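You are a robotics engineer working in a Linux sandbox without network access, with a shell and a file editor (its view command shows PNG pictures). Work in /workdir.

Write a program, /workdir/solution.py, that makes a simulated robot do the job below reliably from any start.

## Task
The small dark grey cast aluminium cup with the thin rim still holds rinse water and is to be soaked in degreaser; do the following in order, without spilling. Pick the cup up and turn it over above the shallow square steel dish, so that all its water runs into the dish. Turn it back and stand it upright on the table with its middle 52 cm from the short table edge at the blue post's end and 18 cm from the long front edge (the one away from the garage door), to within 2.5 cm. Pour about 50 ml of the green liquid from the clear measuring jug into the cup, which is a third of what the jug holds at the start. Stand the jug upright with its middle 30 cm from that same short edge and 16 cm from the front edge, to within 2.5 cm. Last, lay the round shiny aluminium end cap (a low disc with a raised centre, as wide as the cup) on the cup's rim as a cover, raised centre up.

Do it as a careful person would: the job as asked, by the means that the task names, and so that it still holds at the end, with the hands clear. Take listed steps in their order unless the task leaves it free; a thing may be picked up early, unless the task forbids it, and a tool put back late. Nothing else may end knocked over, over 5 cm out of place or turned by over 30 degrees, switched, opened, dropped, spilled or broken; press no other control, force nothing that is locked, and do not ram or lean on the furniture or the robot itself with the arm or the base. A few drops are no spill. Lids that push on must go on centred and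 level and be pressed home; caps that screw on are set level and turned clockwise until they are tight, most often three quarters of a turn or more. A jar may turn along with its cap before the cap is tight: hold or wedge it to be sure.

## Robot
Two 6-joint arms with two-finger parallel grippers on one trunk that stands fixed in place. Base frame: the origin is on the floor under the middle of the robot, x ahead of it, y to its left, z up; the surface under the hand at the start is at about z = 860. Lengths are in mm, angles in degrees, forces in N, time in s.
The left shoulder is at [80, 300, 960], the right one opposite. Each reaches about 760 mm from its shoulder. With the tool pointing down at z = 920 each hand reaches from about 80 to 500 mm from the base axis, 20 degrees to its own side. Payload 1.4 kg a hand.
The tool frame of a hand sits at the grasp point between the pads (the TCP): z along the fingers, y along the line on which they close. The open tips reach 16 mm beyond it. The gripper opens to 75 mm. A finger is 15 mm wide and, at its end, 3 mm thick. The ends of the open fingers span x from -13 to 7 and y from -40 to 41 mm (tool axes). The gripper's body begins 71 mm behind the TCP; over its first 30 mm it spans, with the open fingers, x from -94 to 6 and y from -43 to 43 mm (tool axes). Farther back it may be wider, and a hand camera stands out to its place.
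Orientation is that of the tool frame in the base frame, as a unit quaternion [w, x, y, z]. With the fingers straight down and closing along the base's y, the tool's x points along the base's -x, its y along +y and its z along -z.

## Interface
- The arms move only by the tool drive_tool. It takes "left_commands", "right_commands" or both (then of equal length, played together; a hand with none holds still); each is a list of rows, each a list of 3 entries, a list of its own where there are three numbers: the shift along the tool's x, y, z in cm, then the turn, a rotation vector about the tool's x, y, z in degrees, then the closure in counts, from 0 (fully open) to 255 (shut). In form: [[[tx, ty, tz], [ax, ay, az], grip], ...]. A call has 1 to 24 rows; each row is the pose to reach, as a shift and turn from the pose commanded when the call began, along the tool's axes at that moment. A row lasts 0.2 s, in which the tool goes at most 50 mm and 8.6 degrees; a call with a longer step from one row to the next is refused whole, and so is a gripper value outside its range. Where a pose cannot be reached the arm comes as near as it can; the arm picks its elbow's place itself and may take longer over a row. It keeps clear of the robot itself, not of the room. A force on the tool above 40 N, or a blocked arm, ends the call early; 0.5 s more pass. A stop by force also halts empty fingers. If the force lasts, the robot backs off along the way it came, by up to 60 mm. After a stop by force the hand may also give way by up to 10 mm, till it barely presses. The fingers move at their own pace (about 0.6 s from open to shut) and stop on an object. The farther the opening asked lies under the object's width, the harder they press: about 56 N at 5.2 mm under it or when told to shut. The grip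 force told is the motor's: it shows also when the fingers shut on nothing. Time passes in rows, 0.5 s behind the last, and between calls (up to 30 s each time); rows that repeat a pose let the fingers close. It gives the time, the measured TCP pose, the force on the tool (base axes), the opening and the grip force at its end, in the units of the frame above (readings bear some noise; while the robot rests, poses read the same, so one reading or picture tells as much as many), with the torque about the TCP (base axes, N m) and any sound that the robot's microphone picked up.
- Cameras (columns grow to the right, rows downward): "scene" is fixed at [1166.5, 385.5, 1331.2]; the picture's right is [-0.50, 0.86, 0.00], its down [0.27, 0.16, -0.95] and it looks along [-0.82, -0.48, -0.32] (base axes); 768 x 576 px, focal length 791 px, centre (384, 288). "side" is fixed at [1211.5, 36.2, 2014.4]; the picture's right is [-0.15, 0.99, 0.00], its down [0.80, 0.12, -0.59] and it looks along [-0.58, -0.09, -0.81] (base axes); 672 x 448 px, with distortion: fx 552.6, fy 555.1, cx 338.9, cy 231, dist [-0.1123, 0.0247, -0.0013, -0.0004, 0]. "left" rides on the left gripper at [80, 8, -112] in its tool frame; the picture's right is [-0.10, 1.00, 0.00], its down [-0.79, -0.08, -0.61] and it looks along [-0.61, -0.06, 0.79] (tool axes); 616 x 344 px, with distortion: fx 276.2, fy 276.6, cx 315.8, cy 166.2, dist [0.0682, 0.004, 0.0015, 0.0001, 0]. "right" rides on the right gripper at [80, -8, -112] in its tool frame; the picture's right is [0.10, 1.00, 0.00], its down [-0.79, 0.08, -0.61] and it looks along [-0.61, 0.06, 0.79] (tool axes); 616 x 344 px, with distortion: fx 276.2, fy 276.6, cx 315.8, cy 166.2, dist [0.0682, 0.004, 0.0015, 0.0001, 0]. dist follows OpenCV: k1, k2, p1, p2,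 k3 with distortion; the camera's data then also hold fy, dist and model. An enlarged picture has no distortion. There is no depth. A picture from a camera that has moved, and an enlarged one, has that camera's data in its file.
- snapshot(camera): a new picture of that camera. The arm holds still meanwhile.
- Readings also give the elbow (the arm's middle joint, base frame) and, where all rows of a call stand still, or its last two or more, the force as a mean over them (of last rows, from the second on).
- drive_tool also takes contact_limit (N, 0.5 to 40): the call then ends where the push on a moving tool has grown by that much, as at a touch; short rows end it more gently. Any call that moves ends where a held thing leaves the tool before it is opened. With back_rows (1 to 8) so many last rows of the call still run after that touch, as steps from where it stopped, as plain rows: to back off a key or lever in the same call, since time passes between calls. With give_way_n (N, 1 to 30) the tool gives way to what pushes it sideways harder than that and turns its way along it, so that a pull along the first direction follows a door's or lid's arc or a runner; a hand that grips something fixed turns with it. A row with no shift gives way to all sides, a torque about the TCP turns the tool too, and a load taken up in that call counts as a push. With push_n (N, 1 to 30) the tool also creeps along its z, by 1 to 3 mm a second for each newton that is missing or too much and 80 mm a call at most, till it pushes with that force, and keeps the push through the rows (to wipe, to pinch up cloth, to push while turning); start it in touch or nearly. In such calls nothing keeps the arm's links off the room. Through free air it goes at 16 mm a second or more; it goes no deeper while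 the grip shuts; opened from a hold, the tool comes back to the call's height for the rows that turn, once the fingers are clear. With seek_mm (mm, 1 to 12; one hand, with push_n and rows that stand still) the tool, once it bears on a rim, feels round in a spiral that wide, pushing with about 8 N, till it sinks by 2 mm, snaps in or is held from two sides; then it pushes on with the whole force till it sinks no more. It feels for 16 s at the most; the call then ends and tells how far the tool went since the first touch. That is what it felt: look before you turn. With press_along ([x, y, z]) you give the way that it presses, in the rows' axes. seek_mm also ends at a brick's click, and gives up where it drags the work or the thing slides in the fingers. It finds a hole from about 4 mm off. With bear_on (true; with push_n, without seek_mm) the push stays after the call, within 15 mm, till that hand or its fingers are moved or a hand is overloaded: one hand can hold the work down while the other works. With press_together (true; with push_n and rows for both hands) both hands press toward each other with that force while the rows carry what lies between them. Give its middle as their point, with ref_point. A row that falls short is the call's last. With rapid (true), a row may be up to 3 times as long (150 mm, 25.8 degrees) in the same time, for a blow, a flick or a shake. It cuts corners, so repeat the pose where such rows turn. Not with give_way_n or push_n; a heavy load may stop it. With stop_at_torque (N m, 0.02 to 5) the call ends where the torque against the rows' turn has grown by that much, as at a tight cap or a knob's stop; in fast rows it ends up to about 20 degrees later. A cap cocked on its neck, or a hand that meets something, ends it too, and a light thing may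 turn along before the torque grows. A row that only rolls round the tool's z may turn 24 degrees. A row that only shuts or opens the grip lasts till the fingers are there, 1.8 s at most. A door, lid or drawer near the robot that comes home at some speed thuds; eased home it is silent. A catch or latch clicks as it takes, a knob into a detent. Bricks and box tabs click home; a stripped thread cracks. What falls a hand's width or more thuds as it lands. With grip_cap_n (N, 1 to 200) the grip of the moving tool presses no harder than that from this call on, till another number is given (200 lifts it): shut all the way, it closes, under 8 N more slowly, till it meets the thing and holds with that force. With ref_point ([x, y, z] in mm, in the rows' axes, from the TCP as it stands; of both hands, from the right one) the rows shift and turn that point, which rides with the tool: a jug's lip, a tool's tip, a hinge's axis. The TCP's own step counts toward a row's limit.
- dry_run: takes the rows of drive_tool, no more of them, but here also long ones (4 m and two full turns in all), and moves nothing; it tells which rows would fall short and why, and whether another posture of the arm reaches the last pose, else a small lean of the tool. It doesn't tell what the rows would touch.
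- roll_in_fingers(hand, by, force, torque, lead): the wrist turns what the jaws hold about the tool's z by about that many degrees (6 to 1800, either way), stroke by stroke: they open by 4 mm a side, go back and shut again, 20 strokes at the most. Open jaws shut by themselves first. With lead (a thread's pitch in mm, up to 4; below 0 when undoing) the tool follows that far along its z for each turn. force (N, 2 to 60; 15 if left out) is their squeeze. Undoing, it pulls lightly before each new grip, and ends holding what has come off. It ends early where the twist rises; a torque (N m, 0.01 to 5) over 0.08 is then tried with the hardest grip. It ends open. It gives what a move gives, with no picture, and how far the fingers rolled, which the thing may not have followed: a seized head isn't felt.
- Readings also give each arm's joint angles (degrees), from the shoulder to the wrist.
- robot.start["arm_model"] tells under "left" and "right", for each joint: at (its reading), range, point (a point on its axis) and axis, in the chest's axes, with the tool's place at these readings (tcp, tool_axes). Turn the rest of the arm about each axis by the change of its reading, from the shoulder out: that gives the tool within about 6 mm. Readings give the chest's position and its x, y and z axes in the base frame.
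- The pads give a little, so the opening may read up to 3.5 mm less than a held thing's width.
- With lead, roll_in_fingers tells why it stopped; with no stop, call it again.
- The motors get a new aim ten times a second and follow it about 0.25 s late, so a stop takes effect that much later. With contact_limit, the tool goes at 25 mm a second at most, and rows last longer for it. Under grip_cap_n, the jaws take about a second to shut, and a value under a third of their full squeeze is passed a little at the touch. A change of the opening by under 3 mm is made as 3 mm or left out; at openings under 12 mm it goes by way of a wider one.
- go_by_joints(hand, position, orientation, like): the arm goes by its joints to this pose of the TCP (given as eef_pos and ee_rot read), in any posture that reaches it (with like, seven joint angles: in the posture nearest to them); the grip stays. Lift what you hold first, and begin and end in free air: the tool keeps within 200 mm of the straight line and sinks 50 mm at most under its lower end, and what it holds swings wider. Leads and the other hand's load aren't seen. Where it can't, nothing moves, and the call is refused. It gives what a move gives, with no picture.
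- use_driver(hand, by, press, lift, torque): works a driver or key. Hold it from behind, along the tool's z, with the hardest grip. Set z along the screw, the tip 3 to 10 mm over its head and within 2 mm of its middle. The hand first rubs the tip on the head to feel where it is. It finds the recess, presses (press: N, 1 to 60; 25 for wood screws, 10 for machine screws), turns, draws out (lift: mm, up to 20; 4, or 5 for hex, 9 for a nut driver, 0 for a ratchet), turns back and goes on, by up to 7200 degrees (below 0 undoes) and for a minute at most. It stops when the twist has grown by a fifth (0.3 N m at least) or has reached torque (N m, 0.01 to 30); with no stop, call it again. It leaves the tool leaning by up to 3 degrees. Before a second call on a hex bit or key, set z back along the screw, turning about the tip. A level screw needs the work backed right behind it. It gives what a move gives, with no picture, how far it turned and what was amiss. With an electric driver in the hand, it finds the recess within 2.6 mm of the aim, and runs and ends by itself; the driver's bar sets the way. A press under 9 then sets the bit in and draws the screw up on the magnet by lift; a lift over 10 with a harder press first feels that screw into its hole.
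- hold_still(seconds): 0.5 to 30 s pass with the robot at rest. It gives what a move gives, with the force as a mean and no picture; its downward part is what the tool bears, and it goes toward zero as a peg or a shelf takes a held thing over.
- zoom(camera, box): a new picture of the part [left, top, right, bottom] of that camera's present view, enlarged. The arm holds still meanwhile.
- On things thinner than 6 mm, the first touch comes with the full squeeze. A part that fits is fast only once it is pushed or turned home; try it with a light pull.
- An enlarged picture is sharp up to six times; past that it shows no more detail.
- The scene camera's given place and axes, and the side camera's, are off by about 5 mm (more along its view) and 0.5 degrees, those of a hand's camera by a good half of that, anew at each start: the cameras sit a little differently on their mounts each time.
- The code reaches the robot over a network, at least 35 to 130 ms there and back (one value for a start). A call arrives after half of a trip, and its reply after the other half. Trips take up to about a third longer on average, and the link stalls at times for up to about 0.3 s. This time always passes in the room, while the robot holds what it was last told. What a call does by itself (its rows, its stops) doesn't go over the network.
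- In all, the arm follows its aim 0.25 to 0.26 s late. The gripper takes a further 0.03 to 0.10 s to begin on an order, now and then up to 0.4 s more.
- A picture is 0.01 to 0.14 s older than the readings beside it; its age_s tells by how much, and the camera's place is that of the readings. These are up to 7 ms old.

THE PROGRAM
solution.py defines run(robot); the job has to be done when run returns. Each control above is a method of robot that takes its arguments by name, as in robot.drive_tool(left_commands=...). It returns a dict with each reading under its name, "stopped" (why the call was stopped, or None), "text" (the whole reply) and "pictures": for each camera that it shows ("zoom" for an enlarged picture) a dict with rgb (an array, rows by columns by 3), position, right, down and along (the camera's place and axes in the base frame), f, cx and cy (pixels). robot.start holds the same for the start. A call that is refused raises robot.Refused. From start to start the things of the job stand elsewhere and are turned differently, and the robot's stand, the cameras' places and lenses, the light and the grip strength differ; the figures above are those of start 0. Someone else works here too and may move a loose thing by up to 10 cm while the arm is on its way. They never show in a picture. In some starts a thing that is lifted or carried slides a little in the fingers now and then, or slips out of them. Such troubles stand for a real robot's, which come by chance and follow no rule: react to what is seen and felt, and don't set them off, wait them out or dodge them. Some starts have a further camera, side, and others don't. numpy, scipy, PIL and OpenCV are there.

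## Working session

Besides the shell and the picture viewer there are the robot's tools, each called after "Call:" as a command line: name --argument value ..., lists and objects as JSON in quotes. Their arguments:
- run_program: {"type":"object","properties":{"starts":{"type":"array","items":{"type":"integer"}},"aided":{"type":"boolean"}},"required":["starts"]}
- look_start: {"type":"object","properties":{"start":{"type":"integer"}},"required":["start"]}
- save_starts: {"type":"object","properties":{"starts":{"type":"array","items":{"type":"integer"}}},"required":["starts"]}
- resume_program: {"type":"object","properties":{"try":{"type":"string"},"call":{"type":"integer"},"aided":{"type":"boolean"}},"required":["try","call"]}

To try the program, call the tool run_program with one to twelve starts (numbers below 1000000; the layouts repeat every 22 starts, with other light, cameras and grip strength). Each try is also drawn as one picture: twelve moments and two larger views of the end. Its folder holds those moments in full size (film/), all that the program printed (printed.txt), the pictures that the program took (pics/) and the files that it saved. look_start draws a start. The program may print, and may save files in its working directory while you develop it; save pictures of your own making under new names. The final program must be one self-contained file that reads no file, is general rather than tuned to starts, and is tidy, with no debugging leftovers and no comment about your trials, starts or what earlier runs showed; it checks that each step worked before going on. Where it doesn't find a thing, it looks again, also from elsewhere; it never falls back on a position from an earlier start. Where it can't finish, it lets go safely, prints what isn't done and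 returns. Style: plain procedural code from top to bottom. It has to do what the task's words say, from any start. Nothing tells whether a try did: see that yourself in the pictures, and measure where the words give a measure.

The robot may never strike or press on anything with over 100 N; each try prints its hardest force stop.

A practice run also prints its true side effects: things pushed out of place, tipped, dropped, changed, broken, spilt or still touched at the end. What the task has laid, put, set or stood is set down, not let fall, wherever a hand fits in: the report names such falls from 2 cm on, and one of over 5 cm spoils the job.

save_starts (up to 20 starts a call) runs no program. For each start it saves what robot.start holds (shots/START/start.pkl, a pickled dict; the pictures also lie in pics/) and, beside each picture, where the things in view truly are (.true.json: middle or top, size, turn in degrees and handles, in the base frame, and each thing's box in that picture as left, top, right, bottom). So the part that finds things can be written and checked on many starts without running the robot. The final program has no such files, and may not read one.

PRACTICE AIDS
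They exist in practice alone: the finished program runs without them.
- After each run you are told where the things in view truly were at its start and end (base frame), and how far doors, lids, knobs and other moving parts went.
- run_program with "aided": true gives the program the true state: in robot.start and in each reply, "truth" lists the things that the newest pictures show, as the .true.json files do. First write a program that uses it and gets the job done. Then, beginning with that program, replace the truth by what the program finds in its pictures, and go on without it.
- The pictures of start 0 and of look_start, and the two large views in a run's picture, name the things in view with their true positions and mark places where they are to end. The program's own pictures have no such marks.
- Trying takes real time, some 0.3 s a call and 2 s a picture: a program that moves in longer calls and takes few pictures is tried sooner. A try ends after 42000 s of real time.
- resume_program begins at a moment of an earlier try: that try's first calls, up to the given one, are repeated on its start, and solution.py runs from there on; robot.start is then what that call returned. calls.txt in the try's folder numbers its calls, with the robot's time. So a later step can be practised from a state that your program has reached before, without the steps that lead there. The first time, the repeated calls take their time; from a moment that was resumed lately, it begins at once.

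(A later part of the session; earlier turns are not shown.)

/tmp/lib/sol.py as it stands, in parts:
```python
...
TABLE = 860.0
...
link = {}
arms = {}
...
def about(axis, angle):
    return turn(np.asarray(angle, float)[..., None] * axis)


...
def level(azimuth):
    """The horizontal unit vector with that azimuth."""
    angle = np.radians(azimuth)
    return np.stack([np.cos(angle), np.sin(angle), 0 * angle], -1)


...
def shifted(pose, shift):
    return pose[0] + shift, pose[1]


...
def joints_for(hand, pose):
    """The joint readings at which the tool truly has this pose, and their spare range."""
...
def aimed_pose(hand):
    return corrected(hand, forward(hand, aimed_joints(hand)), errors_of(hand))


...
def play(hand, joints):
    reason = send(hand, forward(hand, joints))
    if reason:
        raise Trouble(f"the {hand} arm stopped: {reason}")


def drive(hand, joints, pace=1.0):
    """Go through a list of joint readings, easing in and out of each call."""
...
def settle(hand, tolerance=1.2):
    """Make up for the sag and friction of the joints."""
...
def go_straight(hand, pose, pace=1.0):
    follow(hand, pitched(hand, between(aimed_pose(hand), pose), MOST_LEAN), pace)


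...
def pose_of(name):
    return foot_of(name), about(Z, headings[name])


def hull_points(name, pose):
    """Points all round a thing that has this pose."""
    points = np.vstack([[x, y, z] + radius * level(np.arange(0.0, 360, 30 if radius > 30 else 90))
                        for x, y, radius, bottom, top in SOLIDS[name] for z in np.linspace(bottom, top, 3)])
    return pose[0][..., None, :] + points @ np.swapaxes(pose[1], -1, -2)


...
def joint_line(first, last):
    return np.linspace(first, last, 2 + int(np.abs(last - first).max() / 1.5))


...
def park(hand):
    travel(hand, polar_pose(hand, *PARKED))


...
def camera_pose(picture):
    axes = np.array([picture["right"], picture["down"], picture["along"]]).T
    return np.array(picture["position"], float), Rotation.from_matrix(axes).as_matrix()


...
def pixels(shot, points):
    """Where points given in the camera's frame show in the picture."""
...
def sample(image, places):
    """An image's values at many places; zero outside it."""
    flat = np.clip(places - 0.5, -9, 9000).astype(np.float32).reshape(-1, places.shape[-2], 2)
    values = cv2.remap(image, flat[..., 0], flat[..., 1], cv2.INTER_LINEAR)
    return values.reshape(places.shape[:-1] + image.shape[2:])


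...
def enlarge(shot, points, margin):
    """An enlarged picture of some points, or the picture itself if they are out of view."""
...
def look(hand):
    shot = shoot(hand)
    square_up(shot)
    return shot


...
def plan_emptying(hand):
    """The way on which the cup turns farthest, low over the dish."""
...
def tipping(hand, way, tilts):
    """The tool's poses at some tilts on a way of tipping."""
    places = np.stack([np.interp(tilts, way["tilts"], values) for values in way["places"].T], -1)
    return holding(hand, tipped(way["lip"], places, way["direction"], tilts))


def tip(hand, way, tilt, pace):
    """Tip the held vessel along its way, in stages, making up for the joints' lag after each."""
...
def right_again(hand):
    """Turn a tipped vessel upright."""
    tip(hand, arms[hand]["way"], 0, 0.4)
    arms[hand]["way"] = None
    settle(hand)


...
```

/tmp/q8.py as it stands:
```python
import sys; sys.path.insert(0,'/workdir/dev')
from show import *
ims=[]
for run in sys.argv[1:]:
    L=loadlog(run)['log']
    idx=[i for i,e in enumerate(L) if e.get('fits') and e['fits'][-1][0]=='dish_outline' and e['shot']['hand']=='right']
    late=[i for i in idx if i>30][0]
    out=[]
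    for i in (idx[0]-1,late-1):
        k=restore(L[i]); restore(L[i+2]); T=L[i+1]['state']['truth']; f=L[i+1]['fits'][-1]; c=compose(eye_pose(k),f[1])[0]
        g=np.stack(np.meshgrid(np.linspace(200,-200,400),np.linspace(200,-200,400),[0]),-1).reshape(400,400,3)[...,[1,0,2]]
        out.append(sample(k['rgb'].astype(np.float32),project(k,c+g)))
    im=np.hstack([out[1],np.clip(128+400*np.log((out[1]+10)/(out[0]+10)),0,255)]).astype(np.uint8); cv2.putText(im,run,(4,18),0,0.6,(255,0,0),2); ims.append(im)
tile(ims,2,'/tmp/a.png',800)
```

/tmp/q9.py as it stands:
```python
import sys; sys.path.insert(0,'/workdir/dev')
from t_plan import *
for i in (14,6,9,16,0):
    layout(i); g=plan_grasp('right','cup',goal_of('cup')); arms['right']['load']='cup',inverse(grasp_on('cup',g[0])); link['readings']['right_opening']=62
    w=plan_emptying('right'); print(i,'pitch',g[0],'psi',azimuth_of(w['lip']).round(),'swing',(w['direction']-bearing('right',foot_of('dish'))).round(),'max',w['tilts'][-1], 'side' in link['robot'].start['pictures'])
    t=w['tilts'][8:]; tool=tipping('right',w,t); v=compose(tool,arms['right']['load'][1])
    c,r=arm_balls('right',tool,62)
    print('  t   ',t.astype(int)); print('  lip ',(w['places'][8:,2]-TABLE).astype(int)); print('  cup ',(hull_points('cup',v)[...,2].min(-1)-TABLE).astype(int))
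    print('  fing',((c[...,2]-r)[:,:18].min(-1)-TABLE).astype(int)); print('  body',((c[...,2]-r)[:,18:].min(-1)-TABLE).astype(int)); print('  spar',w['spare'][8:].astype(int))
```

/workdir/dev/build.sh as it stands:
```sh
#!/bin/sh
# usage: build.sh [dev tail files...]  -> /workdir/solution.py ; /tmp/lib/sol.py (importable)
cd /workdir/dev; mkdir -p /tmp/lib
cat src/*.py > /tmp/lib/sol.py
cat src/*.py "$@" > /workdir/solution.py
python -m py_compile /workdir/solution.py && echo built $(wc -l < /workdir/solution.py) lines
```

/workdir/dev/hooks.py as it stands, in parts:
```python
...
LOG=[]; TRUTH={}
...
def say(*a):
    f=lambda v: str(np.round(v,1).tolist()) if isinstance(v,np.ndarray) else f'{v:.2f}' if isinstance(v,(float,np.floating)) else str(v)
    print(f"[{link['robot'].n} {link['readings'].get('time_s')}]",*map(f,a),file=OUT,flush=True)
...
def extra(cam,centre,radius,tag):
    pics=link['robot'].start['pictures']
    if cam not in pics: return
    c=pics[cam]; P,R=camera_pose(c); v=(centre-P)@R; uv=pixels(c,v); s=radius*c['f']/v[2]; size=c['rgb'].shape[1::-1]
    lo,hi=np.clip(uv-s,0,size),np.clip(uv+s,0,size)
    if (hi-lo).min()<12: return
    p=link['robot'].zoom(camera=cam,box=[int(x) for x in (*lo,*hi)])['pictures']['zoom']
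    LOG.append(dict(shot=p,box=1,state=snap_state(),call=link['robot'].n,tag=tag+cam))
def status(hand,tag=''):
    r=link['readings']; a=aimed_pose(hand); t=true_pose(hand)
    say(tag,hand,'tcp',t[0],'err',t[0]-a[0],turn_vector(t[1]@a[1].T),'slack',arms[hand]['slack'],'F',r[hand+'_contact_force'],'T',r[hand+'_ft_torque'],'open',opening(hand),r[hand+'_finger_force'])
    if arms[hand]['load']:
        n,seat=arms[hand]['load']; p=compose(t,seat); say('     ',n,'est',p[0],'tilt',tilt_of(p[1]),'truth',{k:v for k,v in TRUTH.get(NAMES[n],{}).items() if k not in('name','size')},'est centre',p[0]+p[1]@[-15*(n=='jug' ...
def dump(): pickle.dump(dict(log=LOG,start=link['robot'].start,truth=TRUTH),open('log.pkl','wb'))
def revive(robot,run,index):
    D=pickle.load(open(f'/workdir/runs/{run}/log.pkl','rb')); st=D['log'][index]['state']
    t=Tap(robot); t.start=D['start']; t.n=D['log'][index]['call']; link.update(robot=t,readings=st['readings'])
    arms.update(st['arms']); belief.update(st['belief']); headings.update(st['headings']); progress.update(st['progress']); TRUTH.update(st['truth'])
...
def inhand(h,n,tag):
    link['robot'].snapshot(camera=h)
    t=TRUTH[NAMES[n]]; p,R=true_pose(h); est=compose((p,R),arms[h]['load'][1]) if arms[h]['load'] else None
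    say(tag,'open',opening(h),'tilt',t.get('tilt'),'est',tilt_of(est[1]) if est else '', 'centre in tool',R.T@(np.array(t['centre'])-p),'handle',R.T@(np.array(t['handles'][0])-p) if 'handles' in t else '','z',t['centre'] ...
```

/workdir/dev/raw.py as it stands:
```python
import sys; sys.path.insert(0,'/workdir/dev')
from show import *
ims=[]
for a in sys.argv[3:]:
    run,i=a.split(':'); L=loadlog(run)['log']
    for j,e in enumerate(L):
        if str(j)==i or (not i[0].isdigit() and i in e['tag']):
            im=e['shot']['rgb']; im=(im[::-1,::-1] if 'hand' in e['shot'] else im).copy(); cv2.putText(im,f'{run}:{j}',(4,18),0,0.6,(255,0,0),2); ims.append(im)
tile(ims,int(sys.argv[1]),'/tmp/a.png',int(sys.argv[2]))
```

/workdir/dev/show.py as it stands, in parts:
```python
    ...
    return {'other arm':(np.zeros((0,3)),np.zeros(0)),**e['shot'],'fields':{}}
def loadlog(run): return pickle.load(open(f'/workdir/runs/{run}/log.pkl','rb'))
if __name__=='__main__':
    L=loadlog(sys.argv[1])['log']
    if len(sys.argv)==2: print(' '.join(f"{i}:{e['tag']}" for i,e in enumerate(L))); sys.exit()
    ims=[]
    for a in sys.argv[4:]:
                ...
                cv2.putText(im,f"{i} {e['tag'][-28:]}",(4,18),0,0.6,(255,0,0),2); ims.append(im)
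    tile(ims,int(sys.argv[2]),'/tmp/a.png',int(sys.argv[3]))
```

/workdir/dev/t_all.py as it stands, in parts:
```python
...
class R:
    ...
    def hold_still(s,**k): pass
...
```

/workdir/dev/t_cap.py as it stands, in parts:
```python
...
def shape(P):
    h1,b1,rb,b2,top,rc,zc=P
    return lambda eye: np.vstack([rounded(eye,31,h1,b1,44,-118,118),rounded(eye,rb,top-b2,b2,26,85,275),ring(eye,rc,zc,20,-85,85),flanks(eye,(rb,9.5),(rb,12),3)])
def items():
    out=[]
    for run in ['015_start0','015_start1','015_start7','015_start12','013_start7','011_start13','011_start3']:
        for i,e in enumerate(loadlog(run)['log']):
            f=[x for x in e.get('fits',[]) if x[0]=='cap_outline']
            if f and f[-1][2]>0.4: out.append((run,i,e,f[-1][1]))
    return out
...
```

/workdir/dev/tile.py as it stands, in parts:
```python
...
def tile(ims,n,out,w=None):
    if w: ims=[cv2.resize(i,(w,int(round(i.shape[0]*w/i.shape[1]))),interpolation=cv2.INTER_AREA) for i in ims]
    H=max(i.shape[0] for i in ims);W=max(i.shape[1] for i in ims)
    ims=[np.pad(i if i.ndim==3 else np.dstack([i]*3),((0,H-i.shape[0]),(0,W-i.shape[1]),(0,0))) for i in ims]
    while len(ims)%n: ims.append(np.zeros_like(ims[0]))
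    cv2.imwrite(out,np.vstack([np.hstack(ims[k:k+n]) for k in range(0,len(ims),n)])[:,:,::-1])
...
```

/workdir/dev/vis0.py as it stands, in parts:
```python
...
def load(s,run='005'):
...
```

```bash
cd /workdir/dev && cat > /tmp/sp.py <<'EOF'
import sys; sys.path.insert(0,'/workdir/dev')
from show import *
rows=[]
for run in sys.argv[1:]:
    L=loadlog(run)['log']
    pre=[e for e in L if e['tag']=='preside']; post=[e for e in L if e['tag']=='postside']
    ims=[]
    for a,b in zip(pre,post):
        A=cv2.GaussianBlur(a['shot']['rgb'].astype(np.float32),(0,0),1.2); B=cv2.GaussianBlur(b['shot']['rgb'].astype(np.float32),(0,0),1.2)
        if A.shape!=B.shape: B=cv2.resize(B,A.shape[1::-1])
        ims.append(cv2.resize(np.clip(128+700*np.log((B+10)/(A+10)),0,255).astype(np.uint8),(400,400)))
    im=np.vstack([np.hstack([ims[0],ims[1]]),np.hstack([ims[2],ims[3]])]); cv2.putText(im,run,(4,18),0,0.6,(255,0,0),2); rows.append(im)
tile(rows,min(2,len(rows)),'/tmp/a.png',800)
EOF
python /tmp/sp.py 018_start14; python /tmp/q9.py; cat /workdir/runs/018_start14/printed.txt | tail -20
```

```text
14 pitch 52.0 psi -30.0 swing -95.0 max 130.0 True
  t    [ 40  45  50  55  60  65  70  75  80  85  90  95 100 105 110 115 120 125 130]
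  lip  [70 66 58 50 46 42 38 34 30 26 26 26 34 42 50 58 66 74 82]
  cup  [27 26 21 17 17 17 18 18 19 20 25 25 33 41 49 57 65 73 81]
  fing [46 43 37 31 30 28 26 24 23 21 15  8  9 10 11 12 14 16 18]
  body [122 119 112 104  96  86  76  66  55  43  36  28  28  27  27  26  24  16   8]
  spar [40 42 43 43 43 42 42 42 41 41 40 39 35 30 25 20 16 11  7]
6 pitch 52.0 psi -30.0 swing -85.0 max 130.0 True
  t    [ 40  45  50  55  60  65  70  75  80  85  90  95 100 105 110 115 120 125 130]
  lip  [70 66 58 50 46 42 38 34 30 26 26 26 34 42 46 54 66 74 82]
  cup  [27 26 21 17 17 17 18 18 19 20 25 25 33 41 45 53 65 73 81]
  fing [46 43 37 31 30 28 26 24 23 21 15  8  9 10  7  8 14 16 18]
  body [122 119 112 104  96  86  76  66  55  43  36  28  28  27  23  22  24  16   8]
  spar [39 39 40 41 41 41 41 41 41 40 39 37 32 28 23 19 14  9  5]
9 pitch 52.0 psi -30.0 swing -85.0 max 130.0 True
  t    [ 40  45  50  55  60  65  70  75  80  85  90  95 100 105 110 115 120 125 130]
  lip  [70 66 58 50 46 42 38 34 30 26 30 34 42 50 58 66 74 78 86]
  cup  [27 26 21 17 17 17 18 18 19 20 29 33 41 49 57 65 73 77 85]
  fing [46 43 37 31 30 28 26 24 23 21 19 16 17 18 19 20 22 20 22]
  body [122 119 112 104  96  86  76  66  55  43  40  36  36  35  35  34  32  20  12]
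  spar [36 36 37 38 38 38 38 38 38 37 36 34 31 28 23 19 14  9  5]
16 pitch 52.0 psi -30.0 swing -85.0 max 130.0 True
  t    [ 40  45  50  55  60  65  70  75  80  85  90  95 100 105 110 115 120 125 130]
  lip  [70 66 58 50 46 42 38 34 30 26 30 34 42 50 58 66 74 78 86]
  cup  [27 26 21 17 17 17 18 18 19 20 29 33 41 49 57 65 73 77 85]
  fing [46 43 37 31 30 28 26 24 23 21 19 16 17 18 19 20 22 20 22]
  body [122 119 112 104  96  86  76  66  55  43  40  36  36  35  35  34  32  20  12]
  spar [38 38 39 40 40 40 40 40 40 40 38 36 32 28 23 19 14  9  5]
0 pitch 52.0 psi -30.0 swing -95.0 max 130.0 True
  t    [ 40  45  50  55  60  65  70  75  80  85  90  95 100 105 110 115 120 125 130]
  lip  [70 66 58 50 46 42 38 34 30 26 30 38 42 50 58 66 74 78 86]
  cup  [27 26 21 17 17 17 18 18 19 20 29 37 41 49 57 65 73 77 85]
  fing [46 43 37 31 30 28 26 24 23 21 19 20 17 18 19 20 22 20 22]
  body [122 119 112 104  96  86  76  66  55  43  40  40  36  35  35  34  32  20  12]
  spar [41 43 43 43 43 42 42 42 41 41 40 39 35 30 25 20 16 11  7]
```

View /tmp/a.png

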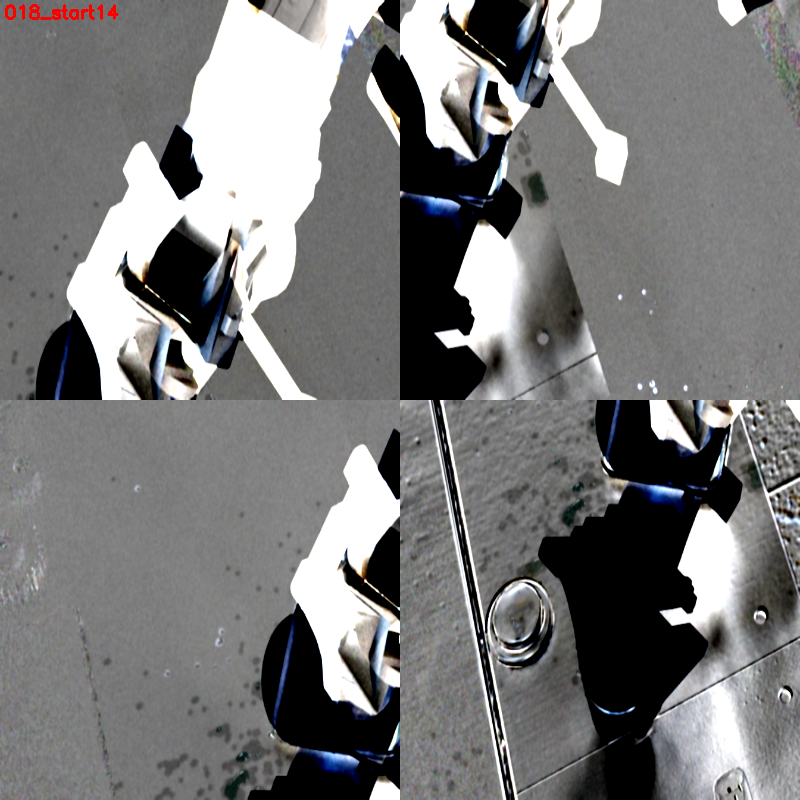

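```bash
cd /workdir/runs && ls 017_start14; grep -il spil */*.txt | head -20; grep -i -h spil */printed.txt | head -20; tail -5 018_start14/calls.txt; cat 018_start14/dev.txt | tail; python -c "
import pickle,numpy as np
D=pickle.load(open('/workdir/runs/018_start14/log.pkl','rb'))
print({k:(v['centre'] if 'centre' in v else v.get('top')) for k,v in D['truth'].items()})
print({k:(v['position'],v['f'],v['rgb'].shape) for k,v in D['start']['pictures'].items()})
"
```

```text
calls.txt
dev.txt
film
film.png
log.pkl
pics
printed.txt
solution.py
131 189.5 s drive_tool
132 189.6 s zoom
133 189.7 s zoom
134 189.7 s zoom
135 189.8 s zoom
{'cast filter bowl': [615.0, 52.0, 907.0], 'square weighing dish': [505.0, -149.0, 866.0], 'table front strip': [575.0, -220.0, 860.0], 'measuring jug': [561.0, 255.0, 932.0], 'round bearing end cap': [690.0, -50.0, 868.0], 'steel spur gear': [775.0, -355.0, 874.0], 'set-screw shaft collar': [750.0, -430.0, 867.0], 'scrubbing brush': [865.0, -365.0, 877.0], 'tin with rust-guard oil': [765.0, -545.0, 882.0], 'bearing inner ring': [871.0, 213.0, 892.0], 'black pillow block bearing': [873.0, 213.0, 893.0], 'dark v-belt sheave': [854.0, 352.0, 872.0], 'stainless tank lid': [1000.0, -82.0, 891.0], 'brass terminal plate': [1019.0, 30.0, 894.0], 'corroded stub shaft': [1015.0, 139.0, 874.0], 'polished stepped shaft': [922.0, 327.0, 873.0], 'flanged bronze bush': [1062.0, 16.0, 896.0]}
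{'scene': (array([1133.9,  469.3, 1318.4]), 791.3, (576, 768, 3)), 'right': (array([ 317.1, -309.5,  996.7]), 276.2, (344, 616, 3)), 'left': (array([317.4, 307.1, 997.3]), 276.2, (344, 616, 3)), 'side': (array([ 641.7,  493.2, 1724.2]), 443.6, (448, 672, 3))}
```

```bash
cd /workdir/dev && cat > x8.py <<'EOF'
def overview(tag):
    c=np.array([505.,-149,860])
    for dx,dy in((-110,-110),(-110,110),(110,-110),(110,110)): extra('side',c+[dx,dy,0],125,tag)
def run(robot):
    revive(robot,'017_start14',29); R=link['robot']
    try:
        shot=look('left'); P=hull_points('dish',pose_of('dish'))
        if variant(shot,P)!='none':
            R.hold_still(seconds=3); right_again('right')
        enlarge(shot,P,20); park('left')
        p=aimed_pose('right'); go_straight('right',shifted(p,90*Z),0.4)
        j=joints_for('right',aimed_pose('right'))[0]; drive('right',joint_line(j,j+[-75,0,0,0,0,0]),0.5)
        overview('post')
    except Trouble as e: say('TROUBLE',e); print(e)
    finally: dump()
EOF
cat > /tmp/v0.py <<'EOF'
def variant(shot,P): return 'none'
EOF
cat > /tmp/vA.py <<'EOF'
def variant(shot,P):
    way=plan_emptying('right'); tip('right',way,30,0.3); settle('right')
    tip('right',way,100,0.1); tip('right',way,way['tilts'][-1],0.3)
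EOF
./build.sh hooks.py x8.py /tmp/v0.py
```

```text
built 1661 lines
```

Call:
resume_program --try "017_start14" --call 73 --aided true

```text
start 14: the program ran to its end; ended at 110 s after 10 calls; force stops 0; side effects: filter bowl is still touched; picture: runs/019_start14/film.png
truly, at the start (base frame, mm): cast filter bowl middle [527.0, 61.0, 888.0], turned 14.0 degrees; square weighing dish middle [505.0, -149.0, 866.0], turned -121.0 degrees; table front strip top [575.0, -220.0, 860.0], turned -90.0 degrees; measuring jug middle [561.0, 255.0, 932.0], turned -90.0 degrees; round bearing end cap middle [690.0, -50.0, 868.0], turned -90.0 degrees; set-screw shaft collar middle [750.0, -430.0, 867.0], turned -90.0 degrees; steel spur gear middle [775.0, -355.0, 874.0], turned -90.0 degrees; tin with rust-guard oil middle [765.0, -545.0, 882.0], turned -90.0 degrees
truly, at the end (base frame, mm): cast filter bowl middle [338.0, -686.0, 998.0], turned -146.0 degrees; square weighing dish middle [505.0, -149.0, 866.0], turned -121.0 degrees; table front strip top [575.0, -220.0, 860.0], turned -90.0 degrees; measuring jug middle [561.0, 255.0, 932.0], turned -90.0 degrees; round bearing end cap middle [690.0, -50.0, 868.0], turned -90.0 degrees
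```

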